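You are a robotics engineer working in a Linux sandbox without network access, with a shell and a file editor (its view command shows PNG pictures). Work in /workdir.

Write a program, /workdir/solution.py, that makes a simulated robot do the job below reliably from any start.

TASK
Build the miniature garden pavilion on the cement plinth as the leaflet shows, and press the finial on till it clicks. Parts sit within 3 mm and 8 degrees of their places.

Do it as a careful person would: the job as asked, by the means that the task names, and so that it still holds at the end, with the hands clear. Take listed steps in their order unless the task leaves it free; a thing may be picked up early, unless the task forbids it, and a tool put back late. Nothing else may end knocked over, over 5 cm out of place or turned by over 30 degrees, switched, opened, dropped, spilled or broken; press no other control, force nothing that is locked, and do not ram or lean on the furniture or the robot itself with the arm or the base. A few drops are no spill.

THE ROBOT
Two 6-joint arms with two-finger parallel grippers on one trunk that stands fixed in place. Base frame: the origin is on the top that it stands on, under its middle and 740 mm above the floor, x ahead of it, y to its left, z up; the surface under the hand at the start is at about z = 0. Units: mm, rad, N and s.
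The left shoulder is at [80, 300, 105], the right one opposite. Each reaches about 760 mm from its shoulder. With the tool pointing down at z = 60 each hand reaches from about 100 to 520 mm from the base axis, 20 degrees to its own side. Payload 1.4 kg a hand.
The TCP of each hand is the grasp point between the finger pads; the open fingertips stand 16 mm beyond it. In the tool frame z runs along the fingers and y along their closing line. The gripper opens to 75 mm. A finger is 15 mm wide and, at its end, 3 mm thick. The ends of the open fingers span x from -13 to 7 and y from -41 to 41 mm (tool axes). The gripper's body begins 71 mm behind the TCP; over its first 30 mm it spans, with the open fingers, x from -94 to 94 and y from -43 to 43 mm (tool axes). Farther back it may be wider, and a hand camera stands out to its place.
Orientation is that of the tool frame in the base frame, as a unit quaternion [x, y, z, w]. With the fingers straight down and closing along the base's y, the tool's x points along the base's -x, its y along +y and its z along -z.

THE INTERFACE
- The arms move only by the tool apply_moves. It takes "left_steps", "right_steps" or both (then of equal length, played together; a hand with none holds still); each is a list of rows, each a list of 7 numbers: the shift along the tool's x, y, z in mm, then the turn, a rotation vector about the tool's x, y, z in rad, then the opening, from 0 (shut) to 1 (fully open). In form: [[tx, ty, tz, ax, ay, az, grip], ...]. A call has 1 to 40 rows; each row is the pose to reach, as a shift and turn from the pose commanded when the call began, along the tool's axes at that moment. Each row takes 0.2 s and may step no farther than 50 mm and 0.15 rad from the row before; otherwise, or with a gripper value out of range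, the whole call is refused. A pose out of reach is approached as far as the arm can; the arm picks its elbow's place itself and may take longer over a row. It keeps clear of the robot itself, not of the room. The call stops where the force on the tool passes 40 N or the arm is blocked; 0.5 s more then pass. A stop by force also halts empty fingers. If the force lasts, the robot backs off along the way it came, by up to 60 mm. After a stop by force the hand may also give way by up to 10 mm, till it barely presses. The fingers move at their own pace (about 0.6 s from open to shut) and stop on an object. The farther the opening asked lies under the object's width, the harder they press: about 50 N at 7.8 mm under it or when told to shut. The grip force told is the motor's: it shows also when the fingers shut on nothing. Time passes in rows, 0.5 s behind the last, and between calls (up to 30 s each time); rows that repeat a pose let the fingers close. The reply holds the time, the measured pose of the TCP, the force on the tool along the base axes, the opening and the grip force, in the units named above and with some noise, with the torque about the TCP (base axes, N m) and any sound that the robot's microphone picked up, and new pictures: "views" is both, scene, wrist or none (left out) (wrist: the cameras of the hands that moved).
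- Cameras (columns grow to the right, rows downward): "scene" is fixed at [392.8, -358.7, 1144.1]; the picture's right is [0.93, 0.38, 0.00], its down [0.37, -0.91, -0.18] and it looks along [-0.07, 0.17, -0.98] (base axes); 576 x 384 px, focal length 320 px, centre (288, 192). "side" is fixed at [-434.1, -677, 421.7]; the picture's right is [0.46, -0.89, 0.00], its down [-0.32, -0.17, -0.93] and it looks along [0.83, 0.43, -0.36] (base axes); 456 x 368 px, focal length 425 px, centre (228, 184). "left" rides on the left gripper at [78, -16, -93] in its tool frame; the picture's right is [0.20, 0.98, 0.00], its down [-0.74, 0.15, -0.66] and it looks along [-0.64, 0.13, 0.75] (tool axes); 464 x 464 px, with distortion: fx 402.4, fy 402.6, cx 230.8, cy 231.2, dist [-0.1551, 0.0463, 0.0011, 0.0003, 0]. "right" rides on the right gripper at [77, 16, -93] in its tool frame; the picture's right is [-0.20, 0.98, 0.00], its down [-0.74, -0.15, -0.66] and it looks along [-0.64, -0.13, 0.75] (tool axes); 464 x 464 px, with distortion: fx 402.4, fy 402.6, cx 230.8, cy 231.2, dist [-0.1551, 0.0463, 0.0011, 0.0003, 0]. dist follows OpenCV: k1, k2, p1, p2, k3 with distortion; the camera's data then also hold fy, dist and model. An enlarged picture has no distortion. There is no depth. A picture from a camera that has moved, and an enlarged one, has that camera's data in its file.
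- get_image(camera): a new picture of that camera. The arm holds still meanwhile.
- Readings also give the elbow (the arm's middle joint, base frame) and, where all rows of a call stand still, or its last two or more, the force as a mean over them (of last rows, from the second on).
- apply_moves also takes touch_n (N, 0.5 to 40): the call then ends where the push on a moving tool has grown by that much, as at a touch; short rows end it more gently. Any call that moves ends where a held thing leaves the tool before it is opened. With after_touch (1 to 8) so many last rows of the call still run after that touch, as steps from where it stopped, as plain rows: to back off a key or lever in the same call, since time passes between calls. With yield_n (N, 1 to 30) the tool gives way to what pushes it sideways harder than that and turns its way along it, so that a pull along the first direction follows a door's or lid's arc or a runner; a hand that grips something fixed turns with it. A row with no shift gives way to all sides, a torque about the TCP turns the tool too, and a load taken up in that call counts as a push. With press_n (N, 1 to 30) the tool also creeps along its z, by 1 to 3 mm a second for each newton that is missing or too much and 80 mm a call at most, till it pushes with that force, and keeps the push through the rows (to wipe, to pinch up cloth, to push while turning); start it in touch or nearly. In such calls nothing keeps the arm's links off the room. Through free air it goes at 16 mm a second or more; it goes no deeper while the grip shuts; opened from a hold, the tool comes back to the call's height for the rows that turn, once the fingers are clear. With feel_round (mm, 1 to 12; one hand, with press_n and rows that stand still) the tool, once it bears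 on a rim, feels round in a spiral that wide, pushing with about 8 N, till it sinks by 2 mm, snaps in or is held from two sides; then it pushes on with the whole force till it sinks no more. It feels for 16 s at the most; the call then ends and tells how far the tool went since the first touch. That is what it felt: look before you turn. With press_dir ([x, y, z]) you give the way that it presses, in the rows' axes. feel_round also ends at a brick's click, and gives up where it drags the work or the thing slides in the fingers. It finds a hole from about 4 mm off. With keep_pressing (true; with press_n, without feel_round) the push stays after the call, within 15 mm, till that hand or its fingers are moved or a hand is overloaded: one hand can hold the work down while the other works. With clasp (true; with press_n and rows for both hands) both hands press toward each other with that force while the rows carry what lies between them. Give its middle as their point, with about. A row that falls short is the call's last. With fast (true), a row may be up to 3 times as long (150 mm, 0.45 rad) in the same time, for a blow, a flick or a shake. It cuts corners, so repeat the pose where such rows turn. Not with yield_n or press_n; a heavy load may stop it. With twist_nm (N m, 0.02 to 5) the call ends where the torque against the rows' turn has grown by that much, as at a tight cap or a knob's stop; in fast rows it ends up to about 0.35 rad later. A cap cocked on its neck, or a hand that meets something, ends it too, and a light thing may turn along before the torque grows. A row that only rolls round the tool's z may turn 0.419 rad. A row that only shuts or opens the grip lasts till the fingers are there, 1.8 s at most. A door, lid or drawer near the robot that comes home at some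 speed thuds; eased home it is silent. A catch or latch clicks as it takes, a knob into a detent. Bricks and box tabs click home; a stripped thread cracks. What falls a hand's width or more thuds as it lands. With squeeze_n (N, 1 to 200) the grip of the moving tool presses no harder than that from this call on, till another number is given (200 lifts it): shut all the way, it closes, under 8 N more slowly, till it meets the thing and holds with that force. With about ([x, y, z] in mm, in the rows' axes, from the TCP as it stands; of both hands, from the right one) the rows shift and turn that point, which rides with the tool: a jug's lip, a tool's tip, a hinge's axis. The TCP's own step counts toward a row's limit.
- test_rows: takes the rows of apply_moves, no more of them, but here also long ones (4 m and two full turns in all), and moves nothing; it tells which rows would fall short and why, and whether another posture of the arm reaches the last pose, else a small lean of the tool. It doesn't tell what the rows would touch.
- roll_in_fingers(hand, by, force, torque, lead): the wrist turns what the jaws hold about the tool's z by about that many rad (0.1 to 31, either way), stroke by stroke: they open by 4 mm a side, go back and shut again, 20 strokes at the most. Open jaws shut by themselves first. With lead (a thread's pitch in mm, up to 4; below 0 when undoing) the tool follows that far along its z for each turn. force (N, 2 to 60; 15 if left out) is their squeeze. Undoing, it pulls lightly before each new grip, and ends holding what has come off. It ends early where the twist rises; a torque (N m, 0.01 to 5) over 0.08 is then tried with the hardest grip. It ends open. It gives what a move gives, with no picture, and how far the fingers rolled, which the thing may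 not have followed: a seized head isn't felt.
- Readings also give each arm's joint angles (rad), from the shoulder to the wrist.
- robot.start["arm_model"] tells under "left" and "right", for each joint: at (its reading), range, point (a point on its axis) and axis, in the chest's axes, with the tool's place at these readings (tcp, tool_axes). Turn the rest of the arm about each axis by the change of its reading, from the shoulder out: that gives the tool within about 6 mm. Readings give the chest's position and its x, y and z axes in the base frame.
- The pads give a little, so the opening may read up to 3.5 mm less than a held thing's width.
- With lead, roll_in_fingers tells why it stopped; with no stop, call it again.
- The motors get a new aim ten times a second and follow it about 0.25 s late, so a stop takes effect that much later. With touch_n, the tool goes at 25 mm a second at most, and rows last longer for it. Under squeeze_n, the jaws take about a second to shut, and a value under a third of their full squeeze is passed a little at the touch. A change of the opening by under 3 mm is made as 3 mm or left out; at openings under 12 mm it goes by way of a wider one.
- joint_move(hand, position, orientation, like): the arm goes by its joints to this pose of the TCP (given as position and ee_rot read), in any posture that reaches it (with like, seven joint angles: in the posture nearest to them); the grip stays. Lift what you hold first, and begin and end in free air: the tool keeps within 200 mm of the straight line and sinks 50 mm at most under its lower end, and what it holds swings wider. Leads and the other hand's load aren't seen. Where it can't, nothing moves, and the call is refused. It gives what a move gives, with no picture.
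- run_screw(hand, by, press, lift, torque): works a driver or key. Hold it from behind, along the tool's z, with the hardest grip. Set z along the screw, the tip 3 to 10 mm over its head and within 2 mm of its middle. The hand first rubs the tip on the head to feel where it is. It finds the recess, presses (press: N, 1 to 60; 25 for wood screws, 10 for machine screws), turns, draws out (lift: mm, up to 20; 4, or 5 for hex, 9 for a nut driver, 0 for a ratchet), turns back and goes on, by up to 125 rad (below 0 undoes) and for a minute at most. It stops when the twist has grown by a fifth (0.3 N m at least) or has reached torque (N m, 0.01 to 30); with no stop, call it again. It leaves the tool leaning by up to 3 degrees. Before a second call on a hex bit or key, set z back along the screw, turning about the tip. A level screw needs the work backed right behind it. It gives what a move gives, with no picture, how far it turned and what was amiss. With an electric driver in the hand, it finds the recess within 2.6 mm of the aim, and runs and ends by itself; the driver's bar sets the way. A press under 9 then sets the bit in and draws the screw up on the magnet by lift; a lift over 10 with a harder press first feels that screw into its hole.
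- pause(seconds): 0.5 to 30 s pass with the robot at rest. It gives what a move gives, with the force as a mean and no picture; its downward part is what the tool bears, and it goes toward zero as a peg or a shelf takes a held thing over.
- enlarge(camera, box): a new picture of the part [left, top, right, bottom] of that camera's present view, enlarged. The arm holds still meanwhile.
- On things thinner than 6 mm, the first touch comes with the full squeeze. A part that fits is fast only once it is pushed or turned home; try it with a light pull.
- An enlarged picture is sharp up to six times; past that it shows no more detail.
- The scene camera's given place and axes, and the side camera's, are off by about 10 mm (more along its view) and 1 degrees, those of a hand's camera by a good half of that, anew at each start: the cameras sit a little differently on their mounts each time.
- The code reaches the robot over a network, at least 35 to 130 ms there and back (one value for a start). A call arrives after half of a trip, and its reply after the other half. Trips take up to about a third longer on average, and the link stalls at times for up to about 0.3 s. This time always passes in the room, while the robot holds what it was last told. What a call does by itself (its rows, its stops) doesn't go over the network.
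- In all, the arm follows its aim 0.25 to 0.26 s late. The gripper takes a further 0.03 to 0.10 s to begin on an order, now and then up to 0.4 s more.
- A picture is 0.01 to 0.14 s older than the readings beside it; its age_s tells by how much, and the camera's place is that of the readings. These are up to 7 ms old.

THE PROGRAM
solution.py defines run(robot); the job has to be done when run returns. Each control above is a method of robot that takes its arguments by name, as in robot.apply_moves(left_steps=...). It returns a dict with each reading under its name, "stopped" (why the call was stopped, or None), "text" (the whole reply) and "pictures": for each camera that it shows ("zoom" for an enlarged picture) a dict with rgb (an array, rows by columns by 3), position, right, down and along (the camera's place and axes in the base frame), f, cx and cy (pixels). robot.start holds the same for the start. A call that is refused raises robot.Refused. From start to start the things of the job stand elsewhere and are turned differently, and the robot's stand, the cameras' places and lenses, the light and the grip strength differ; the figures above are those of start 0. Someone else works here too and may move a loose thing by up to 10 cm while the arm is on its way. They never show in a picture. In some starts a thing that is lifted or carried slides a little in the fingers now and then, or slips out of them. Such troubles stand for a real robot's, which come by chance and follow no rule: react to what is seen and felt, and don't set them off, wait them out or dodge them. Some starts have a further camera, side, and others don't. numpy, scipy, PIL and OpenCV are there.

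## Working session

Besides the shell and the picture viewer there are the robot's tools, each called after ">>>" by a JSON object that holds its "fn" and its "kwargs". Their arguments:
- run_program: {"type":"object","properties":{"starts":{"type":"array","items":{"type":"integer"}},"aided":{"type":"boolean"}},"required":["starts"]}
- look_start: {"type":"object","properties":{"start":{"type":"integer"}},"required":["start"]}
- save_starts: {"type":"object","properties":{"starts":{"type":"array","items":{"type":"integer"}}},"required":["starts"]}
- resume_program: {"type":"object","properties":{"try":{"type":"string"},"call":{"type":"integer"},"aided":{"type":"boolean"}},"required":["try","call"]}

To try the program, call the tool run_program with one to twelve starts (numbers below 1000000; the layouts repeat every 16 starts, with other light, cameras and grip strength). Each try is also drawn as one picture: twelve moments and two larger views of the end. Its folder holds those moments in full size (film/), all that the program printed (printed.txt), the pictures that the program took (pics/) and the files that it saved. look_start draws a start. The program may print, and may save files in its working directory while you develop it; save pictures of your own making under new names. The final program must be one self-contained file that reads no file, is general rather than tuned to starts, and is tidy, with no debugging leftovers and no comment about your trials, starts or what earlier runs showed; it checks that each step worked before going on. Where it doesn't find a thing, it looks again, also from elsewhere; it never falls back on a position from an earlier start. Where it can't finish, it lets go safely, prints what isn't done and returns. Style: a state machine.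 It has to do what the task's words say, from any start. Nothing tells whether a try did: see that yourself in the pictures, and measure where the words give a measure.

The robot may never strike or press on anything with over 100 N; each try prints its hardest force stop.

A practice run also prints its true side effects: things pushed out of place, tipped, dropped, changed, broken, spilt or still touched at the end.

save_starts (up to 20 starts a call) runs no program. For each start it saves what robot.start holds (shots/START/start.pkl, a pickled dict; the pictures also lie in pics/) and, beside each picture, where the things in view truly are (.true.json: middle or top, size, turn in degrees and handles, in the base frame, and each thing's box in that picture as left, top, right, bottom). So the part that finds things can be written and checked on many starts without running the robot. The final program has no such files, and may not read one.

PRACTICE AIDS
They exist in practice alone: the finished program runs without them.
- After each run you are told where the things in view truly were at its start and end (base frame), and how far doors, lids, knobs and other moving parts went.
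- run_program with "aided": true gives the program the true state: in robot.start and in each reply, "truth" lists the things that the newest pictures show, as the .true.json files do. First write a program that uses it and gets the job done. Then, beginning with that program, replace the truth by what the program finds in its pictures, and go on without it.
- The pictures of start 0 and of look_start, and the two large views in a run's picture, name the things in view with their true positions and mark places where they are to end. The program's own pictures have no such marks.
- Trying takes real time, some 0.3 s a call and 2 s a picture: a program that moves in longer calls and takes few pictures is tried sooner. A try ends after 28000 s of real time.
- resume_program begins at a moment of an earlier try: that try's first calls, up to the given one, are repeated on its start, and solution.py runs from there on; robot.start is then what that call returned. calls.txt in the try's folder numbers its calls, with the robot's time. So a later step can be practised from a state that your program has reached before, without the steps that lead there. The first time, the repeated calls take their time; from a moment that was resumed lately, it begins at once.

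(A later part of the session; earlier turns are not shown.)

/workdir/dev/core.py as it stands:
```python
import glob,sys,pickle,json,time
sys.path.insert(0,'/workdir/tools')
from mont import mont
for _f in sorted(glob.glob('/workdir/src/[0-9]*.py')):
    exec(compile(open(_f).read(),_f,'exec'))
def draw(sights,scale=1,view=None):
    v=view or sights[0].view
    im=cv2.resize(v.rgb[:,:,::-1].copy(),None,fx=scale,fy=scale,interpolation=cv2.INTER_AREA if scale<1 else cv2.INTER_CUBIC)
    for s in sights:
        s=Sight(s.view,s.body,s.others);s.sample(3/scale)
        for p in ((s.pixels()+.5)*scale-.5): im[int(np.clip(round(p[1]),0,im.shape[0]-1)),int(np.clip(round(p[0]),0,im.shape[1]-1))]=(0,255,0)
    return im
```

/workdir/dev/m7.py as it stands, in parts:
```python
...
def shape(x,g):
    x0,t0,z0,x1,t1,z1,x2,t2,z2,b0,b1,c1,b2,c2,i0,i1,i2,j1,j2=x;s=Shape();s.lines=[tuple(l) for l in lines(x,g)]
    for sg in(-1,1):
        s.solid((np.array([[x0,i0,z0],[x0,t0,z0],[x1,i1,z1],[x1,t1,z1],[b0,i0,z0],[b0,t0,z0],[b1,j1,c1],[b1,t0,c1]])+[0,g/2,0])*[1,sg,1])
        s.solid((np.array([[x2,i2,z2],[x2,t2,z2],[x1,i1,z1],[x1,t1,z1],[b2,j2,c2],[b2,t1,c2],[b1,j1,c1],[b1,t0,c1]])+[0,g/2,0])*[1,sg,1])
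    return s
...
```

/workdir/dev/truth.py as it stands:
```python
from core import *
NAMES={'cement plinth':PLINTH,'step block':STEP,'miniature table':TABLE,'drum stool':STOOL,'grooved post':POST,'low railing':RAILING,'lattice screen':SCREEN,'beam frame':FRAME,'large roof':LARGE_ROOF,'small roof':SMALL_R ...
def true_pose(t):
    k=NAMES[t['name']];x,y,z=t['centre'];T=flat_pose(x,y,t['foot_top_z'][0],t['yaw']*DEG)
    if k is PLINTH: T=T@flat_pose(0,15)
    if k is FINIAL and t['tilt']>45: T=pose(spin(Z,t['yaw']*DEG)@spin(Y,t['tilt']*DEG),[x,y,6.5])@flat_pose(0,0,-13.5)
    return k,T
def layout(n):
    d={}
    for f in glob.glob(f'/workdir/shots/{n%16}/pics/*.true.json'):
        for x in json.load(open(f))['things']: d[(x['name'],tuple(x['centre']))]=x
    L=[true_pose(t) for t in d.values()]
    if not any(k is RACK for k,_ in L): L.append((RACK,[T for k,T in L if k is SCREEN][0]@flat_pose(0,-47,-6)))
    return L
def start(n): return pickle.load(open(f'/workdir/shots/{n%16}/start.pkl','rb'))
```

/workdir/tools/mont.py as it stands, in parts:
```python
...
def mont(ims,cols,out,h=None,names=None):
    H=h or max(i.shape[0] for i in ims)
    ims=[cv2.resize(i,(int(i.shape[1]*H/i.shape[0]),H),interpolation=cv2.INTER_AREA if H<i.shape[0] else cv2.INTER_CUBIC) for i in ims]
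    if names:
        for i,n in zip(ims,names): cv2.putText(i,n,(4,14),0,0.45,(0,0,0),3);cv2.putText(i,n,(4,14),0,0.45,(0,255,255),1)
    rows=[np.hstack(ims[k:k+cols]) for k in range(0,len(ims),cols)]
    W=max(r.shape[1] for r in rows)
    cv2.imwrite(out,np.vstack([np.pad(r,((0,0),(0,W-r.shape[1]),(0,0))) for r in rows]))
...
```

View /workdir/runs/012_start0/film.png

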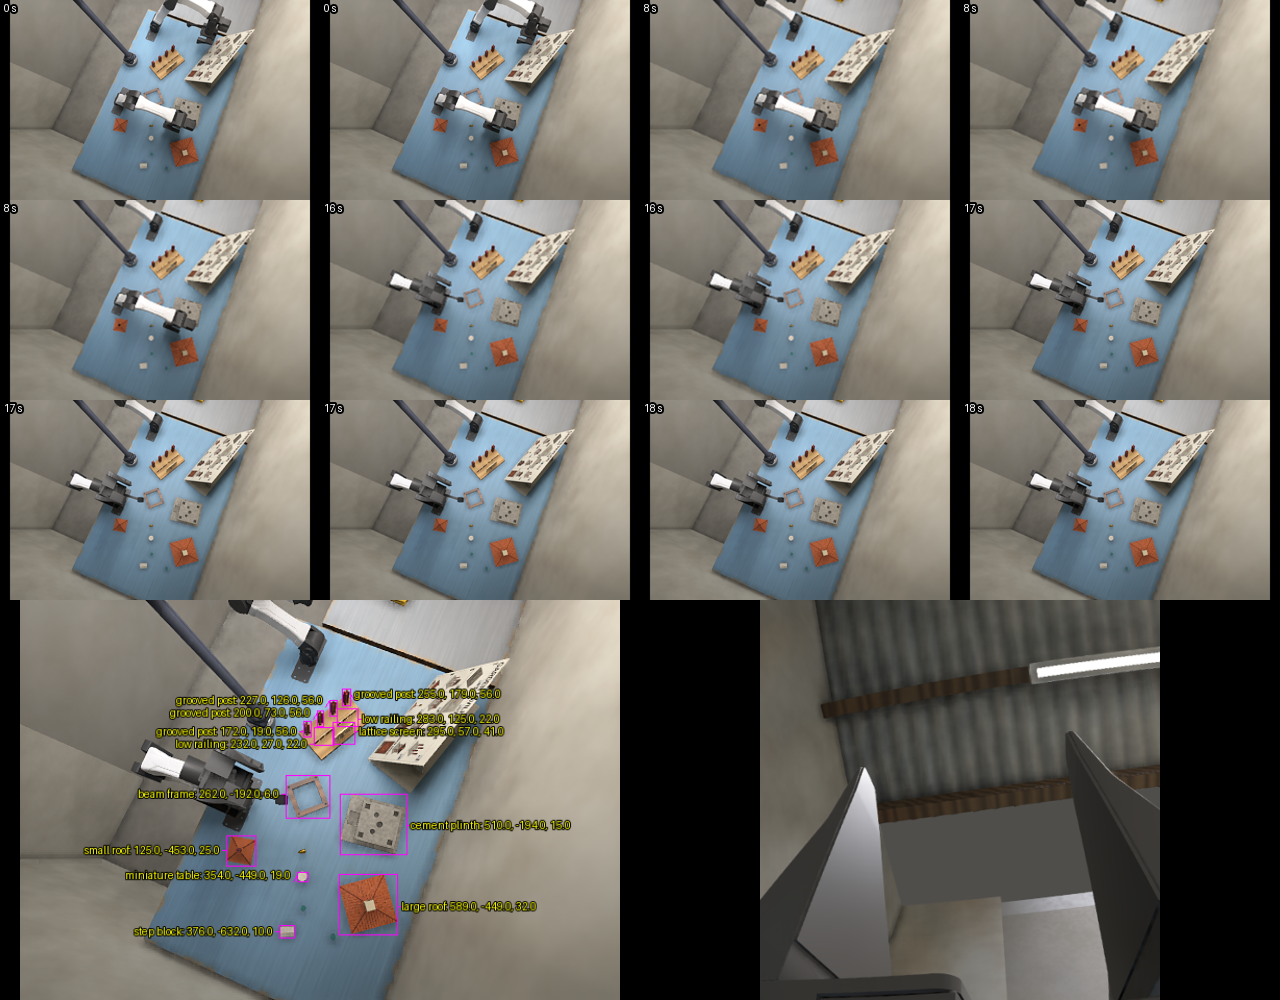

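>>> {"fn": "run_program", "kwargs": {"starts": [17,18,19,20,21,22,23,24]}}

```text
start 17: the program ran to its end; ended at 20 s after 22 calls; force stops 0; side effects: none; picture: runs/013_start17/film.png
truly, at the start (base frame, mm): cement plinth middle [190.0, -91.0, 15.0], turned -91.0 degrees; step block middle [353.0, -373.0, 10.0], turned 19.0 degrees; miniature table middle [296.0, 41.0, 19.0], turned -15.0 degrees; drum stool middle [644.0, -73.0, 13.0], turned 149.0 degrees; drum stool middle [539.0, -352.0, 13.0], turned -121.0 degrees; grooved post middle [218.0, 298.0, 56.0], turned -94.0 degrees; grooved post middle [214.0, 238.0, 56.0], turned -94.0 degrees; grooved post middle [210.0, 178.0, 56.0], turned -94.0 degrees; grooved post middle [206.0, 118.0, 56.0], turned -94.0 degrees; low railing middle [266.0, 260.0, 22.0], turned -94.0 degrees; low railing middle [258.0, 150.0, 22.0], turned -94.0 degrees; lattice screen middle [304.0, 202.0, 41.0], turned -94.0 degrees; beam frame middle [416.0, 309.0, 6.0], turned -165.0 degrees; large roof middle [427.0, -197.0, 32.0], turned 11.0 degrees; small roof middle [451.0, -358.0, 25.0], turned 10.0 degrees; finial middle [267.0, -324.0, 7.0], turned -25.0 degrees
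truly, at the end (base frame, mm): cement plinth middle [190.0, -91.0, 15.0], turned -91.0 degrees; step block middle [353.0, -373.0, 10.0], turned 19.0 degrees; miniature table middle [296.0, 41.0, 19.0], turned -15.0 degrees; drum stool middle [644.0, -73.0, 13.0], turned 149.0 degrees; drum stool middle [539.0, -352.0, 13.0], turned -121.0 degrees; grooved post middle [218.0, 298.0, 56.0], turned -94.0 degrees; grooved post middle [214.0, 238.0, 56.0], turned -94.0 degrees; grooved post middle [210.0, 178.0, 56.0], turned -94.0 degrees; grooved post middle [206.0, 118.0, 56.0], turned -94.0 degrees; low railing middle [266.0, 260.0, 22.0], turned -94.0 degrees; low railing middle [258.0, 150.0, 22.0], turned -94.0 degrees; lattice screen middle [304.0, 202.0, 41.0], turned -94.0 degrees; beam frame middle [416.0, 309.0, 6.0], turned -165.0 degrees; large roof middle [427.0, -197.0, 32.0], turned 11.0 degrees; small roof middle [451.0, -358.0, 25.0], turned 10.0 degrees; finial middle [267.0, -324.0, 7.0], turned -25.0 degrees
left [-0.4 -0.5  0.3  0.3 -0.6  0.7] None
right [ 0.2 -0.5  0.7 -0.2  0.4 -0.5] None

start 18: the program ran to its end; ended at 19 s after 22 calls; force stops 0; side effects: none; picture: runs/013_start18/film.png
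truly, at the start (base frame, mm): cement plinth middle [370.0, -185.0, 15.0], turned -95.0 degrees; step block middle [106.0, -116.0, 10.0], turned -173.0 degrees; miniature table middle [214.0, -366.0, 19.0], turned -117.0 degrees; drum stool middle [218.0, -241.0, 13.0], turned 117.0 degrees; drum stool middle [476.0, -627.0, 13.0], turned -148.0 degrees; grooved post middle [259.0, 132.0, 56.0], turned -92.0 degrees; grooved post middle [257.0, 72.0, 56.0], turned -92.0 degrees; grooved post middle [256.0, 12.0, 56.0], turned -92.0 degrees; grooved post middle [254.0, -48.0, 56.0], turned -92.0 degrees; low railing middle [308.0, 96.0, 22.0], turned -92.0 degrees; low railing middle [305.0, -14.0, 22.0], turned -92.0 degrees; lattice screen middle [348.0, 40.0, 41.0], turned -92.0 degrees; beam frame middle [456.0, 96.0, 6.0], turned 168.0 degrees; large roof middle [592.0, -422.0, 32.0], turned 15.0 degrees; small roof middle [321.0, -388.0, 25.0], turned -162.0 degrees; finial middle [90.0, -554.0, 7.0], turned 118.0 degrees
truly, at the end (base frame, mm): cement plinth middle [370.0, -185.0, 15.0], turned -95.0 degrees; step block middle [106.0, -116.0, 10.0], turned -173.0 degrees; miniature table middle [214.0, -366.0, 19.0], turned -117.0 degrees; drum stool middle [218.0, -241.0, 13.0], turned 117.0 degrees; drum stool middle [476.0, -627.0, 13.0], turned -148.0 degrees; grooved post middle [259.0, 132.0, 56.0], turned -92.0 degrees; grooved post middle [257.0, 72.0, 56.0], turned -92.0 degrees; grooved post middle [256.0, 12.0, 56.0], turned -92.0 degrees; grooved post middle [254.0, -48.0, 56.0], turned -92.0 degrees; low railing middle [308.0, 96.0, 22.0], turned -92.0 degrees; low railing middle [305.0, -14.0, 22.0], turned -92.0 degrees; lattice screen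 middle [348.0, 40.0, 41.0], turned -92.0 degrees; beam frame middle [456.0, 96.0, 6.0], turned 168.0 degrees; large roof middle [592.0, -422.0, 32.0], turned 15.0 degrees; small roof middle [321.0, -388.0, 25.0], turned -162.0 degrees; finial middle [90.0, -554.0, 7.0], turned 118.0 degrees
left [-0.1 -0.7  0.7  0.   0.  -0.1] None
right [-0.3 -0.6  0.6 -0.  -0.6  0.3] None

start 19: the program ran to its end; ended at 20 s after 19 calls; force stops 0; side effects: none; picture: runs/013_start19/film.png
truly, at the start (base frame, mm): cement plinth middle [302.0, 85.0, 15.0], turned -88.0 degrees; step block middle [464.0, 14.0, 10.0], turned 109.0 degrees; miniature table middle [353.0, -84.0, 19.0], turned -114.0 degrees; grooved post middle [194.0, 448.0, 56.0], turned -92.0 degrees; grooved post middle [191.0, 388.0, 56.0], turned -92.0 degrees; grooved post middle [189.0, 328.0, 56.0], turned -92.0 degrees; grooved post middle [187.0, 268.0, 56.0], turned -92.0 degrees; low railing middle [242.0, 412.0, 22.0], turned -92.0 degrees; low railing middle [238.0, 302.0, 22.0], turned -92.0 degrees; lattice screen middle [282.0, 355.0, 41.0], turned -92.0 degrees; beam frame middle [391.0, 264.0, 6.0], turned -90.0 degrees; large roof middle [499.0, -172.0, 32.0], turned 31.0 degrees; small roof middle [393.0, -402.0, 25.0], turned 146.0 degrees; leaflet middle [597.0, 305.0, 133.0], turned -89.0 degrees; parts holder middle [235.0, 357.0, 9.0], turned -92.0 degrees
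truly, at the end (base frame, mm): cement plinth middle [302.0, 85.0, 15.0], turned -88.0 degrees; step block middle [464.0, 14.0, 10.0], turned 109.0 degrees; miniature table middle [353.0, -84.0, 19.0], turned -114.0 degrees; grooved post middle [194.0, 448.0, 56.0], turned -92.0 degrees; grooved post middle [191.0, 388.0, 56.0], turned -92.0 degrees; grooved post middle [189.0, 328.0, 56.0], turned -92.0 degrees; grooved post middle [187.0, 268.0, 56.0], turned -92.0 degrees; low railing middle [242.0, 412.0, 22.0], turned -92.0 degrees; low railing middle [238.0, 302.0, 22.0], turned -92.0 degrees; lattice screen middle [282.0, 355.0, 41.0], turned -92.0 degrees; beam frame middle [391.0, 264.0, 6.0], turned -90.0 degrees; large roof middle [499.0, -172.0, 32.0], turned 31.0 degrees; small roof middle [393.0, -402.0, 25.0], turned 146.0 degrees
left [-0.4 -0.6  0.5  0.  -0.2  0. ] None
right [-0.4 -0.5  0.4  0.1 -0.5  0.6] None

start 20: the program ran to its end; ended at 19 s after 22 calls; force stops 0; side effects: none; picture: runs/013_start20/film.png
truly, at the start (base frame, mm): cement plinth middle [283.0, -140.0, 15.0], turned -10.0 degrees; step block middle [170.0, -439.0, 10.0], turned 67.0 degrees; miniature table middle [490.0, -135.0, 19.0], turned -117.0 degrees; drum stool middle [548.0, -135.0, 13.0], turned 106.0 degrees; drum stool middle [588.0, -224.0, 13.0], turned 119.0 degrees; grooved post middle [178.0, 231.0, 56.0], turned -98.0 degrees; grooved post middle [169.0, 171.0, 56.0], turned -98.0 degrees; grooved post middle [161.0, 112.0, 56.0], turned -98.0 degrees; grooved post middle [152.0, 52.0, 56.0], turned -98.0 degrees; low railing middle [222.0, 189.0, 22.0], turned -98.0 degrees; low railing middle [207.0, 80.0, 22.0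], turned -98.0 degrees; lattice screen middle [256.0, 128.0, 41.0], turned -98.0 degrees; beam frame middle [394.0, 159.0, 6.0], turned 81.0 degrees; large roof middle [325.0, -363.0, 32.0], turned -105.0 degrees; small roof middle [407.0, -534.0, 25.0], turned -158.0 degrees; finial middle [416.0, -206.0, 7.0], turned -64.0 degrees
truly, at the end (base frame, mm): cement plinth middle [283.0, -140.0, 15.0], turned -10.0 degrees; step block middle [170.0, -439.0, 10.0], turned 67.0 degrees; miniature table middle [490.0, -135.0, 19.0], turned -117.0 degrees; drum stool middle [548.0, -135.0, 13.0], turned 106.0 degrees; drum stool middle [588.0, -224.0, 13.0], turned 119.0 degrees; grooved post middle [178.0, 231.0, 56.0], turned -98.0 degrees; grooved post middle [169.0, 171.0, 56.0], turned -98.0 degrees; grooved post middle [161.0, 112.0, 56.0], turned -98.0 degrees; grooved post middle [152.0, 52.0, 56.0], turned -98.0 degrees; low railing middle [222.0, 189.0, 22.0], turned -98.0 degrees; low railing middle [207.0, 80.0, 22.0], turned -98.0 degrees; lattice screen middle [256.0, 128.0, 41.0], turned -98.0 degrees; beam frame middle [394.0, 159.0, 6.0], turned 81.0 degrees; large roof middle [325.0, -363.0, 32.0], turned -105.0 degrees; small roof middle [407.0, -534.0, 25.0], turned -158.0 degrees; finial middle [416.0, -206.0, 7.0], turned -64.0 degrees
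left [-0.  -0.5  0.5 -0.1 -0.5  0.2] None
right [-0.2 -0.3  0.5 -0.3 -0.7  0.2] None

start 21: the program ran to its end; ended at 19 s after 20 calls; force stops 0; side effects: none; picture: runs/013_start21/film.png
truly, at the start (base frame, mm): cement plinth middle [216.0, -103.0, 15.0], turned 172.0 degrees; step block middle [195.0, -351.0, 10.0], turned 146.0 degrees; miniature table middle [260.0, -264.0, 19.0], turned -37.0 degrees; drum stool middle [551.0, -329.0, 13.0], turned -70.0 degrees; drum stool middle [438.0, -425.0, 13.0], turned -128.0 degrees; grooved post middle [154.0, 224.0, 56.0], turned -64.0 degrees; grooved post middle [180.0, 170.0, 56.0], turned -64.0 degrees; grooved post middle [206.0, 116.0, 56.0], turned -64.0 degrees; grooved post middle [232.0, 62.0, 56.0], turned -64.0 degrees; low railing middle [214.0, 214.0, 22.0], turned -64.0 degrees; low railing middle [262.0, 115.0, 22.0], turned -64.0 degrees; lattice screen middle [276.0, 183.0, 41.0], turned -64.0 degrees; beam frame middle [435.0, 146.0, 6.0], turned -112.0 degrees; large roof middle [439.0, -175.0, 32.0], turned -69.0 degrees; small roof middle [269.0, -477.0, 25.0], turned -56.0 degrees; finial middle [302.0, -353.0, 7.0], turned 49.0 degrees
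truly, at the end (base frame, mm): cement plinth middle [216.0, -103.0, 15.0], turned 172.0 degrees; step block middle [195.0, -351.0, 10.0], turned 146.0 degrees; miniature table middle [260.0, -264.0, 19.0], turned -37.0 degrees; drum stool middle [551.0, -329.0, 13.0], turned -70.0 degrees; drum stool middle [438.0, -425.0, 13.0], turned -128.0 degrees; grooved post middle [154.0, 224.0, 56.0], turned -64.0 degrees; grooved post middle [180.0, 170.0, 56.0], turned -64.0 degrees; grooved post middle [206.0, 116.0, 56.0], turned -64.0 degrees; grooved post middle [232.0, 62.0, 56.0], turned -64.0 degrees; low railing middle [214.0, 214.0, 22.0], turned -64.0 degrees; low railing middle [262.0, 115.0, 22.0], turned -64.0 degrees; lattice screen middle [276.0, 183.0, 41.0], turned -64.0 degrees; beam frame middle [435.0, 146.0, 6.0], turned -112.0 degrees; large roof middle [439.0, -175.0, 32.0], turned -69.0 degrees; small roof middle [269.0, -477.0, 25.0], turned -56.0 degrees; finial middle [302.0, -353.0, 7.0], turned 49.0 degrees
left [-0.  -0.4  0.9 -1.1 -0.5 -0.1] None
right [ 0.5 -0.4 -0.   0.2 -0.2 -0.6] None

start 22: the program ran to its end; ended at 18 s after 18 calls; force stops 0; side effects: none; picture: runs/013_start22/film.png
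truly, at the start (base frame, mm): cement plinth middle [309.0, -80.0, 15.0], turned -5.0 degrees; step block middle [544.0, -131.0, 10.0], turned 65.0 degrees; miniature table middle [337.0, -460.0, 19.0], turned 96.0 degrees; drum stool middle [456.0, -112.0, 13.0], turned 112.0 degrees; drum stool middle [369.0, -560.0, 13.0], turned 109.0 degrees; grooved post middle [222.0, 251.0, 56.0], turned -87.0 degrees; grooved post middle [226.0, 191.0, 56.0], turned -87.0 degrees; grooved post middle [229.0, 131.0, 56.0], turned -87.0 degrees; grooved post middle [232.0, 72.0, 56.0], turned -87.0 degrees; low railing middle [274.0, 219.0, 22.0], turned -87.0 degrees; low railing middle [280.0, 109.0, 22.0], turned -87.0 degrees; lattice screen middle [319.0, 166.0, 41.0], turned -87.0 degrees; beam frame middle [439.0, 123.0, 6.0], turned -166.0 degrees; large roof middle [391.0, -327.0, 32.0], turned -101.0 degrees; small roof middle [143.0, -430.0, 25.0], turned -110.0 degrees; finial middle [531.0, -416.0, 7.0], turned 61.0 degrees
truly, at the end (base frame, mm): cement plinth middle [309.0, -80.0, 15.0], turned -5.0 degrees; step block middle [544.0, -131.0, 10.0], turned 65.0 degrees; miniature table middle [337.0, -460.0, 19.0], turned 96.0 degrees; drum stool middle [456.0, -112.0, 13.0], turned 112.0 degrees; drum stool middle [369.0, -560.0, 13.0], turned 109.0 degrees; grooved post middle [222.0, 251.0, 56.0], turned -87.0 degrees; grooved post middle [226.0, 191.0, 56.0], turned -87.0 degrees; grooved post middle [229.0, 131.0, 56.0], turned -87.0 degrees; grooved post middle [232.0, 72.0, 56.0], turned -87.0 degrees; low railing middle [274.0, 219.0, 22.0], turned -87.0 degrees; low railing middle [280.0, 109.0, 22.0], turned -87.0 degrees; lattice screen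 middle [319.0, 166.0, 41.0], turned -87.0 degrees; beam frame middle [439.0, 123.0, 6.0], turned -166.0 degrees; large roof middle [391.0, -327.0, 32.0], turned -101.0 degrees; small roof middle [143.0, -430.0, 25.0], turned -110.0 degrees; finial middle [531.0, -416.0, 7.0], turned 61.0 degrees
left [ 0.6 -0.5  0.8 -0.5  0.1 -0.7] None
right [-0.5 -0.5  1.  -0.5 -0.7  0.3] None

start 23: the program ran to its end; ended at 20 s after 22 calls; force stops 0; side effects: none; picture: runs/013_start23/film.png
truly, at the start (base frame, mm): cement plinth middle [411.0, -75.0, 15.0], turned -96.0 degrees; step block middle [205.0, 16.0, 10.0], turned -164.0 degrees; miniature table middle [162.0, -341.0, 19.0], turned 64.0 degrees; drum stool middle [325.0, -233.0, 13.0], turned 107.0 degrees; drum stool middle [439.0, -465.0, 13.0], turned 80.0 degrees; grooved post middle [200.0, 276.0, 56.0], turned -92.0 degrees; grooved post middle [198.0, 216.0, 56.0], turned -92.0 degrees; grooved post middle [196.0, 156.0, 56.0], turned -92.0 degrees; grooved post middle [194.0, 96.0, 56.0], turned -92.0 degrees; low railing middle [249.0, 240.0, 22.0], turned -92.0 degrees; low railing middle [245.0, 130.0, 22.0], turned -92.0 degrees; lattice screen middle [289.0, 183.0, 41.0], turned -92.0 degrees; beam frame middle [425.0, 212.0, 6.0], turned 122.0 degrees; large roof middle [372.0, -346.0, 32.0], turned -96.0 degrees; small roof middle [313.0, -522.0, 25.0], turned -118.0 degrees; finial middle [550.0, -195.0, 7.0], turned -75.0 degrees
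truly, at the end (base frame, mm): cement plinth middle [411.0, -75.0, 15.0], turned -96.0 degrees; step block middle [205.0, 16.0, 10.0], turned -164.0 degrees; miniature table middle [162.0, -341.0, 19.0], turned 64.0 degrees; drum stool middle [325.0, -233.0, 13.0], turned 107.0 degrees; drum stool middle [439.0, -465.0, 13.0], turned 80.0 degrees; grooved post middle [200.0, 276.0, 56.0], turned -92.0 degrees; grooved post middle [198.0, 216.0, 56.0], turned -92.0 degrees; grooved post middle [196.0, 156.0, 56.0], turned -92.0 degrees; grooved post middle [194.0, 96.0, 56.0], turned -92.0 degrees; low railing middle [249.0, 240.0, 22.0], turned -92.0 degrees; low railing middle [245.0, 130.0, 22.0], turned -92.0 degrees; lattice screen middle [289.0, 183.0, 41.0], turned -92.0 degrees; beam frame middle [425.0, 212.0, 6.0], turned 122.0 degrees; large roof middle [372.0, -346.0, 32.0], turned -96.0 degrees; small roof middle [313.0, -522.0, 25.0], turned -118.0 degrees; finial middle [550.0, -195.0, 7.0], turned -75.0 degrees
left [-0.7 -0.4  0.8 -0.5 -0.2  0.4] None
right [ 0.3 -0.4  0.3  0.2 -0.1  0.3] None

start 24: the program ran to its end; ended at 19 s after 21 calls; force stops 0; side effects: none; picture: runs/013_start24/film.png
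truly, at the start (base frame, mm): cement plinth middle [402.0, -193.0, 15.0], turned -175.0 degrees; step block middle [222.0, -165.0, 10.0], turned 115.0 degrees; miniature table middle [194.0, -375.0, 19.0], turned 17.0 degrees; drum stool middle [105.0, -503.0, 13.0], turned -144.0 degrees; drum stool middle [218.0, -551.0, 13.0], turned 16.0 degrees; grooved post middle [230.0, 162.0, 56.0], turned -95.0 degrees; grooved post middle [225.0, 102.0, 56.0], turned -95.0 degrees; grooved post middle [220.0, 43.0, 56.0], turned -95.0 degrees; grooved post middle [216.0, -17.0, 56.0], turned -95.0 degrees; low railing middle [277.0, 123.0, 22.0], turned -95.0 degrees; low railing middle [268.0, 14.0, 22.0], turned -95.0 degrees; lattice screen middle [314.0, 65.0, 41.0], turned -95.0 degrees; beam frame middle [450.0, 113.0, 6.0], turned 153.0 degrees; large roof middle [604.0, -370.0, 32.0], turned 73.0 degrees; small roof middle [342.0, -549.0, 25.0], turned -36.0 degrees; finial middle [449.0, -332.0, 7.0], turned 75.0 degrees
truly, at the end (base frame, mm): cement plinth middle [402.0, -193.0, 15.0], turned -175.0 degrees; step block middle [222.0, -165.0, 10.0], turned 115.0 degrees; miniature table middle [194.0, -375.0, 19.0], turned 17.0 degrees; drum stool middle [105.0, -503.0, 13.0], turned -144.0 degrees; drum stool middle [218.0, -551.0, 13.0], turned 16.0 degrees; grooved post middle [230.0, 162.0, 56.0], turned -95.0 degrees; grooved post middle [225.0, 102.0, 56.0], turned -95.0 degrees; grooved post middle [220.0, 43.0, 56.0], turned -95.0 degrees; grooved post middle [216.0, -17.0, 56.0], turned -95.0 degrees; low railing middle [277.0, 123.0, 22.0], turned -95.0 degrees; low railing middle [268.0, 14.0, 22.0], turned -95.0 degrees; lattice screen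 middle [314.0, 65.0, 41.0], turned -95.0 degrees; beam frame middle [450.0, 113.0, 6.0], turned 153.0 degrees; large roof middle [604.0, -370.0, 32.0], turned 73.0 degrees; small roof middle [342.0, -549.0, 25.0], turned -36.0 degrees; finial middle [449.0, -332.0, 7.0], turned 75.0 degrees
left [-0.5 -0.7  0.9 -0.2 -0.7  0.4] None
right [-0.4 -0.5  0.3  0.2 -0.6  0.4] None
```

>>> {"fn": "run_program", "kwargs": {"starts": [25,26,27,28,29,30,31]}}

```text
start 25: the program ran to its end; ended at 19 s after 22 calls; force stops 0; side effects: none; picture: runs/014_start25/film.png
truly, at the start (base frame, mm): cement plinth middle [416.0, -223.0, 15.0], turned 85.0 degrees; step block middle [231.0, -293.0, 10.0], turned 1.0 degrees; miniature table middle [244.0, -209.0, 19.0], turned 102.0 degrees; drum stool middle [499.0, -475.0, 13.0], turned 4.0 degrees; drum stool middle [507.0, -550.0, 13.0], turned -53.0 degrees; grooved post middle [109.0, 77.0, 56.0], turned -58.0 degrees; grooved post middle [141.0, 26.0, 56.0], turned -58.0 degrees; grooved post middle [172.0, -25.0, 56.0], turned -58.0 degrees; grooved post middle [204.0, -76.0, 56.0], turned -58.0 degrees; low railing middle [170.0, 73.0, 22.0], turned -58.0 degrees; low railing middle [228.0, -20.0, 22.0], turned -58.0 degrees; lattice screen middle [234.0, 49.0, 41.0], turned -58.0 degrees; beam frame middle [424.0, -24.0, 6.0], turned -73.0 degrees; large roof middle [341.0, -474.0, 32.0], turned -16.0 degrees; small roof middle [177.0, -534.0, 25.0], turned 76.0 degrees; finial middle [613.0, -528.0, 7.0], turned -117.0 degrees
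truly, at the end (base frame, mm): cement plinth middle [416.0, -223.0, 15.0], turned 85.0 degrees; step block middle [231.0, -293.0, 10.0], turned 1.0 degrees; miniature table middle [244.0, -209.0, 19.0], turned 102.0 degrees; drum stool middle [499.0, -475.0, 13.0], turned 4.0 degrees; drum stool middle [507.0, -550.0, 13.0], turned -53.0 degrees; grooved post middle [109.0, 77.0, 56.0], turned -58.0 degrees; grooved post middle [141.0, 26.0, 56.0], turned -58.0 degrees; grooved post middle [172.0, -25.0, 56.0], turned -58.0 degrees; grooved post middle [204.0, -76.0, 56.0], turned -58.0 degrees; low railing middle [170.0, 73.0, 22.0], turned -58.0 degrees; low railing middle [228.0, -20.0, 22.0], turned -58.0 degrees; lattice screen middle [234.0, 49.0, 41.0], turned -58.0 degrees; beam frame middle [424.0, -24.0, 6.0], turned -73.0 degrees; large roof middle [341.0, -474.0, 32.0], turned -16.0 degrees; small roof middle [177.0, -534.0, 25.0], turned 76.0 degrees; finial middle [613.0, -528.0, 7.0], turned -117.0 degrees
left [ 0.6 -0.6  0.7 -0.3 -0.3 -0.3] None
right [ 0.4 -0.5  0.4  0.1 -0.3 -0.1] None

start 26: the program ran to its end; ended at 18 s after 19 calls; force stops 0; side effects: none; picture: runs/014_start26/film.png
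truly, at the start (base frame, mm): cement plinth middle [495.0, 204.0, 15.0], turned 179.0 degrees; step block middle [286.0, 204.0, 10.0], turned -126.0 degrees; miniature table middle [368.0, 269.0, 19.0], turned 80.0 degrees; drum stool middle [210.0, 125.0, 13.0], turned -75.0 degrees; drum stool middle [198.0, -138.0, 13.0], turned -96.0 degrees; grooved post middle [165.0, 543.0, 56.0], turned -97.0 degrees; grooved post middle [158.0, 483.0, 56.0], turned -97.0 degrees; grooved post middle [151.0, 424.0, 56.0], turned -97.0 degrees; grooved post middle [144.0, 364.0, 56.0], turned -97.0 degrees; low railing middle [211.0, 502.0, 22.0], turned -97.0 degrees; low railing middle [198.0, 393.0, 22.0], turned -97.0 degrees; lattice screen middle [246.0, 443.0, 41.0], turned -97.0 degrees; beam frame middle [369.0, 429.0, 6.0], turned -17.0 degrees; large roof middle [466.0, -31.0, 32.0], turned 32.0 degrees; small roof middle [122.0, 142.0, 25.0], turned -148.0 degrees; finial middle [310.0, 75.0, 7.0], turned -40.0 degrees
truly, at the end (base frame, mm): cement plinth middle [495.0, 204.0, 15.0], turned 179.0 degrees; step block middle [286.0, 204.0, 10.0], turned -126.0 degrees; miniature table middle [368.0, 269.0, 19.0], turned 80.0 degrees; drum stool middle [210.0, 125.0, 13.0], turned -75.0 degrees; drum stool middle [198.0, -138.0, 13.0], turned -96.0 degrees; grooved post middle [165.0, 543.0, 56.0], turned -97.0 degrees; grooved post middle [158.0, 483.0, 56.0], turned -97.0 degrees; grooved post middle [151.0, 424.0, 56.0], turned -97.0 degrees; grooved post middle [144.0, 364.0, 56.0], turned -97.0 degrees; low railing middle [211.0, 502.0, 22.0], turned -97.0 degrees; low railing middle [198.0, 393.0, 22.0], turned -97.0 degrees; lattice screen middle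 [246.0, 443.0, 41.0], turned -97.0 degrees; beam frame middle [369.0, 429.0, 6.0], turned -17.0 degrees; large roof middle [466.0, -31.0, 32.0], turned 32.0 degrees; small roof middle [122.0, 142.0, 25.0], turned -148.0 degrees; finial middle [310.0, 75.0, 7.0], turned -40.0 degrees
left [-0.1 -0.4  0.4  0.3 -0.3  0.1] None
right [ 0.1 -0.3  0.2  0.2 -0.3 -0.1] None

start 27: the program ran to its end; ended at 19 s after 22 calls; force stops 0; side effects: none; picture: runs/014_start27/film.png
truly, at the start (base frame, mm): cement plinth middle [488.0, -225.0, 15.0], turned -4.0 degrees; step block middle [328.0, -163.0, 10.0], turned 146.0 degrees; miniature table middle [193.0, -271.0, 19.0], turned 98.0 degrees; drum stool middle [399.0, -441.0, 13.0], turned 169.0 degrees; drum stool middle [334.0, -596.0, 13.0], turned -3.0 degrees; grooved post middle [165.0, 117.0, 56.0], turned -57.0 degrees; grooved post middle [197.0, 66.0, 56.0], turned -57.0 degrees; grooved post middle [230.0, 16.0, 56.0], turned -57.0 degrees; grooved post middle [262.0, -35.0, 56.0], turned -57.0 degrees; low railing middle [226.0, 114.0, 22.0], turned -57.0 degrees; low railing middle [285.0, 22.0, 22.0], turned -57.0 degrees; lattice screen middle [291.0, 91.0, 41.0], turned -57.0 degrees; beam frame middle [452.0, 60.0, 6.0], turned 84.0 degrees; large roof middle [535.0, -521.0, 32.0], turned 112.0 degrees; small roof middle [186.0, -424.0, 25.0], turned 74.0 degrees; finial middle [258.0, -627.0, 7.0], turned 56.0 degrees
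truly, at the end (base frame, mm): cement plinth middle [488.0, -225.0, 15.0], turned -4.0 degrees; step block middle [328.0, -163.0, 10.0], turned 146.0 degrees; miniature table middle [193.0, -271.0, 19.0], turned 98.0 degrees; drum stool middle [399.0, -441.0, 13.0], turned 169.0 degrees; drum stool middle [334.0, -596.0, 13.0], turned -3.0 degrees; grooved post middle [165.0, 117.0, 56.0], turned -57.0 degrees; grooved post middle [197.0, 66.0, 56.0], turned -57.0 degrees; grooved post middle [230.0, 16.0, 56.0], turned -57.0 degrees; grooved post middle [262.0, -35.0, 56.0], turned -57.0 degrees; low railing middle [226.0, 114.0, 22.0], turned -57.0 degrees; low railing middle [285.0, 22.0, 22.0], turned -57.0 degrees; lattice screen middle [291.0, 91.0, 41.0], turned -57.0 degrees; beam frame middle [452.0, 60.0, 6.0], turned 84.0 degrees; large roof middle [535.0, -521.0, 32.0], turned 112.0 degrees; small roof middle [186.0, -424.0, 25.0], turned 74.0 degrees; finial middle [258.0, -627.0, 7.0], turned 56.0 degrees
left [-1.3 -0.5  0.6 -0.2 -0.2  1.3] None
right [-0.  -0.5  0.3 -0.2 -0.3  0.3] None

start 28: the program ran to its end; ended at 19 s after 17 calls; force stops 0; side effects: none; picture: runs/014_start28/film.png
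truly, at the start (base frame, mm): cement plinth middle [406.0, -209.0, 15.0], turned -4.0 degrees; step block middle [255.0, -486.0, 10.0], turned 60.0 degrees; miniature table middle [272.0, -254.0, 19.0], turned -131.0 degrees; drum stool middle [168.0, -619.0, 13.0], turned -43.0 degrees; grooved post middle [150.0, 130.0, 56.0], turned -80.0 degrees; grooved post middle [160.0, 71.0, 56.0], turned -80.0 degrees; grooved post middle [171.0, 12.0, 56.0], turned -80.0 degrees; grooved post middle [181.0, -47.0, 56.0], turned -80.0 degrees; low railing middle [205.0, 105.0, 22.0], turned -80.0 degrees; low railing middle [224.0, -4.0, 22.0], turned -80.0 degrees; lattice screen middle [256.0, 58.0, 41.0], turned -80.0 degrees; beam frame middle [434.0, 105.0, 6.0], turned -68.0 degrees; large roof middle [417.0, -410.0, 32.0], turned -88.0 degrees; small roof middle [621.0, -477.0, 25.0], turned -15.0 degrees; leaflet middle [638.0, 151.0, 133.0], turned -86.0 degrees; parts holder middle [210.0, 50.0, 9.0], turned -80.0 degrees
truly, at the end (base frame, mm): cement plinth middle [406.0, -209.0, 15.0], turned -4.0 degrees; step block middle [255.0, -486.0, 10.0], turned 60.0 degrees; miniature table middle [272.0, -254.0, 19.0], turned -131.0 degrees; drum stool middle [168.0, -619.0, 13.0], turned -43.0 degrees; drum stool middle [177.0, -427.0, 13.0], turned -173.0 degrees; grooved post middle [150.0, 130.0, 56.0], turned -80.0 degrees; grooved post middle [160.0, 71.0, 56.0], turned -80.0 degrees; grooved post middle [171.0, 12.0, 56.0], turned -80.0 degrees; grooved post middle [181.0, -47.0, 56.0], turned -80.0 degrees; low railing middle [205.0, 105.0, 22.0], turned -80.0 degrees; low railing middle [224.0, -4.0, 22.0], turned -80.0 degrees; lattice screen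 middle [256.0, 58.0, 41.0], turned -80.0 degrees; beam frame middle [434.0, 105.0, 6.0], turned -68.0 degrees; large roof middle [417.0, -410.0, 32.0], turned -88.0 degrees; small roof middle [621.0, -477.0, 25.0], turned -15.0 degrees
left [-0.2 -0.5  0.4  0.2 -0.1  0.5] None
right [-0.4 -0.5  0.4  0.1 -0.2  0.2] None

start 29: the program ran to its end; ended at 19 s after 21 calls; force stops 0; side effects: none; picture: runs/014_start29/film.png
truly, at the start (base frame, mm): cement plinth middle [353.0, -99.0, 15.0], turned -101.0 degrees; step block middle [202.0, -372.0, 10.0], turned 133.0 degrees; miniature table middle [200.0, -219.0, 19.0], turned 52.0 degrees; drum stool middle [537.0, -457.0, 13.0], turned -172.0 degrees; drum stool middle [188.0, -454.0, 13.0], turned -177.0 degrees; grooved post middle [174.0, 230.0, 56.0], turned -76.0 degrees; grooved post middle [188.0, 171.0, 56.0], turned -76.0 degrees; grooved post middle [202.0, 113.0, 56.0], turned -76.0 degrees; grooved post middle [216.0, 55.0, 56.0], turned -76.0 degrees; low railing middle [231.0, 207.0, 22.0], turned -76.0 degrees; low railing middle [257.0, 101.0, 22.0], turned -76.0 degrees; lattice screen middle [284.0, 164.0, 41.0], turned -76.0 degrees; beam frame middle [443.0, 134.0, 6.0], turned -59.0 degrees; large roof middle [414.0, -315.0, 32.0], turned -88.0 degrees; small roof middle [295.0, -464.0, 25.0], turned -80.0 degrees; finial middle [541.0, -253.0, 7.0], turned -136.0 degrees
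truly, at the end (base frame, mm): cement plinth middle [353.0, -99.0, 15.0], turned -101.0 degrees; step block middle [202.0, -372.0, 10.0], turned 133.0 degrees; miniature table middle [200.0, -219.0, 19.0], turned 52.0 degrees; drum stool middle [537.0, -457.0, 13.0], turned -172.0 degrees; drum stool middle [188.0, -454.0, 13.0], turned -177.0 degrees; grooved post middle [174.0, 230.0, 56.0], turned -76.0 degrees; grooved post middle [188.0, 171.0, 56.0], turned -76.0 degrees; grooved post middle [202.0, 113.0, 56.0], turned -76.0 degrees; grooved post middle [216.0, 55.0, 56.0], turned -76.0 degrees; low railing middle [231.0, 207.0, 22.0], turned -76.0 degrees; low railing middle [257.0, 101.0, 22.0], turned -76.0 degrees; lattice screen middle [284.0, 164.0, 41.0], turned -76.0 degrees; beam frame middle [443.0, 134.0, 6.0], turned -59.0 degrees; large roof middle [414.0, -315.0, 32.0], turned -88.0 degrees; small roof middle [295.0, -464.0, 25.0], turned -80.0 degrees; finial middle [541.0, -253.0, 7.0], turned -136.0 degrees
left [-0.5 -0.5  0.4  0.  -0.2  0.2] None
right [-0.1 -0.5  0.5 -0.2 -0.2 -0.1] None

start 30: the program ran to its end; ended at 20 s after 20 calls; force stops 0; side effects: none; picture: runs/014_start30/film.png
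truly, at the start (base frame, mm): cement plinth middle [469.0, -163.0, 15.0], turned 6.0 degrees; step block middle [303.0, -31.0, 10.0], turned -43.0 degrees; miniature table middle [312.0, -281.0, 19.0], turned 58.0 degrees; drum stool middle [347.0, -437.0, 13.0], turned 9.0 degrees; grooved post middle [141.0, 237.0, 56.0], turned -83.0 degrees; grooved post middle [149.0, 178.0, 56.0], turned -83.0 degrees; grooved post middle [156.0, 118.0, 56.0], turned -83.0 degrees; grooved post middle [163.0, 59.0, 56.0], turned -83.0 degrees; low railing middle [195.0, 209.0, 22.0], turned -83.0 degrees; low railing middle [209.0, 99.0, 22.0], turned -83.0 degrees; lattice screen middle [244.0, 159.0, 41.0], turned -83.0 degrees; beam frame middle [414.0, 139.0, 6.0], turned 70.0 degrees; large roof middle [562.0, -413.0, 32.0], turned -51.0 degrees; small roof middle [252.0, -134.0, 25.0], turned 5.0 degrees; leaflet middle [625.0, 294.0, 133.0], turned -93.0 degrees; parts holder middle [197.0, 153.0, 9.0], turned -83.0 degrees
truly, at the end (base frame, mm): cement plinth middle [469.0, -163.0, 15.0], turned 6.0 degrees; step block middle [303.0, -31.0, 10.0], turned -43.0 degrees; miniature table middle [312.0, -281.0, 19.0], turned 58.0 degrees; grooved post middle [141.0, 237.0, 56.0], turned -83.0 degrees; grooved post middle [149.0, 178.0, 56.0], turned -83.0 degrees; grooved post middle [156.0, 118.0, 56.0], turned -83.0 degrees; grooved post middle [163.0, 59.0, 56.0], turned -83.0 degrees; low railing middle [195.0, 209.0, 22.0], turned -83.0 degrees; low railing middle [209.0, 99.0, 22.0], turned -83.0 degrees; lattice screen middle [244.0, 159.0, 41.0], turned -83.0 degrees; beam frame middle [414.0, 139.0, 6.0], turned 70.0 degrees; large roof middle [562.0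, -413.0, 32.0], turned -51.0 degrees; small roof middle [252.0, -134.0, 25.0], turned 5.0 degrees
left [ 0.1 -0.5  0.5  0.2 -0.   0.1] None
right [ 0.2 -0.8  0.6 -0.2  0.1 -0.2] None

start 31: the program ran to its end; ended at 18 s after 21 calls; force stops 0; side effects: none; picture: runs/014_start31/film.png
truly, at the start (base frame, mm): cement plinth middle [340.0, -181.0, 15.0], turned -97.0 degrees; step block middle [308.0, -413.0, 10.0], turned 32.0 degrees; miniature table middle [507.0, -465.0, 19.0], turned 61.0 degrees; drum stool middle [247.0, -453.0, 13.0], turned 87.0 degrees; drum stool middle [99.0, -469.0, 13.0], turned -64.0 degrees; grooved post middle [239.0, 172.0, 56.0], turned -113.0 degrees; grooved post middle [216.0, 117.0, 56.0], turned -113.0 degrees; grooved post middle [192.0, 61.0, 56.0], turned -113.0 degrees; grooved post middle [169.0, 6.0, 56.0], turned -113.0 degrees; low railing middle [271.0, 120.0, 22.0], turned -113.0 degrees; low railing middle [229.0, 19.0, 22.0], turned -113.0 degrees; lattice screen middle [289.0, 53.0, 41.0], turned -113.0 degrees; beam frame middle [450.0, 23.0, 6.0], turned -92.0 degrees; large roof middle [574.0, -314.0, 32.0], turned 137.0 degrees; small roof middle [380.0, -619.0, 25.0], turned 17.0 degrees; finial middle [305.0, -325.0, 7.0], turned -12.0 degrees
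truly, at the end (base frame, mm): cement plinth middle [340.0, -181.0, 15.0], turned -97.0 degrees; step block middle [308.0, -413.0, 10.0], turned 32.0 degrees; miniature table middle [507.0, -465.0, 19.0], turned 61.0 degrees; drum stool middle [247.0, -453.0, 13.0], turned 87.0 degrees; drum stool middle [99.0, -469.0, 13.0], turned -64.0 degrees; grooved post middle [239.0, 172.0, 56.0], turned -113.0 degrees; grooved post middle [216.0, 117.0, 56.0], turned -113.0 degrees; grooved post middle [192.0, 61.0, 56.0], turned -113.0 degrees; grooved post middle [169.0, 6.0, 56.0], turned -113.0 degrees; low railing middle [271.0, 120.0, 22.0], turned -113.0 degrees; low railing middle [229.0, 19.0, 22.0], turned -113.0 degrees; lattice screen middle [289.0, 53.0, 41.0], turned -113.0 degrees; beam frame middle [450.0, 23.0, 6.0], turned -92.0 degrees; large roof middle [574.0, -314.0, 32.0], turned 137.0 degrees; small roof middle [380.0, -619.0, 25.0], turned 17.0 degrees; finial middle [305.0, -325.0, 7.0], turned -12.0 degrees
left [-0.3  0.  -0.   0.  -0.5  0.8] None
right [ 0.4  0.   0.4 -0.7 -0.3 -0.3] None
```

```bash
cd /workdir && cat > dev/sv.py <<'E'
from truth import *
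def survey(n): return pickle.load(open(sorted(glob.glob(f'/workdir/runs/01[234]_start{n if n==0 else n+16}/survey.pkl'))[0],'rb'))
E
cd dev && python3 - <<'E'
from sv import *
ims=[survey(n)['full']['rgb'][:,:,::-1].copy() for n in range(16)]
mont(ims,4,'../view/m.png',300,[str(n) for n in range(16)])
s=survey(1);F=s['full']
for box,p in s['tiles'][:8]:
    a=F['rgb'][box[1]:box[3],box[0]:box[2]].astype(float);b=cv2.resize(p['rgb'],(a.shape[1],a.shape[0]),interpolation=cv2.INTER_AREA).astype(float)
    print(box,p['rgb'].shape,round(p['f']/F['f'],3),p['cx'],p['cy'],np.round(np.median((b+1)/(a+1),(0,1)),3),np.round(np.polyfit(np.log(a.mean(2)+1).ravel(),np.log(b.mean(2)+1).ravel(),1),2))
E
```

```text
[0, 0, 150, 100] (384, 576, 3) 3.839 1105.9 737.3 [0.983 0.984 0.983] [ 1.2  -1.04]
[0, 92, 150, 196] (384, 576, 3) 3.692 1063.4 369.2 [0.968 0.968 0.969] [0.   5.07]
[0, 188, 150, 292] (384, 576, 3) 3.692 1063.4 14.8 [0.959 0.957 0.955] [0.52 2.3 ]
[0, 284, 150, 384] (384, 576, 3) 3.839 1105.9 -353.3 [0.93 0.93 0.93] [ 1.   -0.08]
[138, 0, 294, 100] (384, 576, 3) 3.692 553.8 708.9 [0.968 0.968 0.968] [0.72 1.42]
[138, 92, 294, 196] (384, 576, 3) 3.692 553.8 369.2 [0.961 0.963 0.963] [ 1.1  -0.54]
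[138, 188, 294, 292] (384, 576, 3) 3.692 553.8 14.8 [0.948 0.95  0.949] [ 1.04 -0.29]
[138, 284, 294, 384] (384, 576, 3) 3.692 553.8 -324.9 [0.806 0.808 0.809] [ 1.03 -0.38]
```

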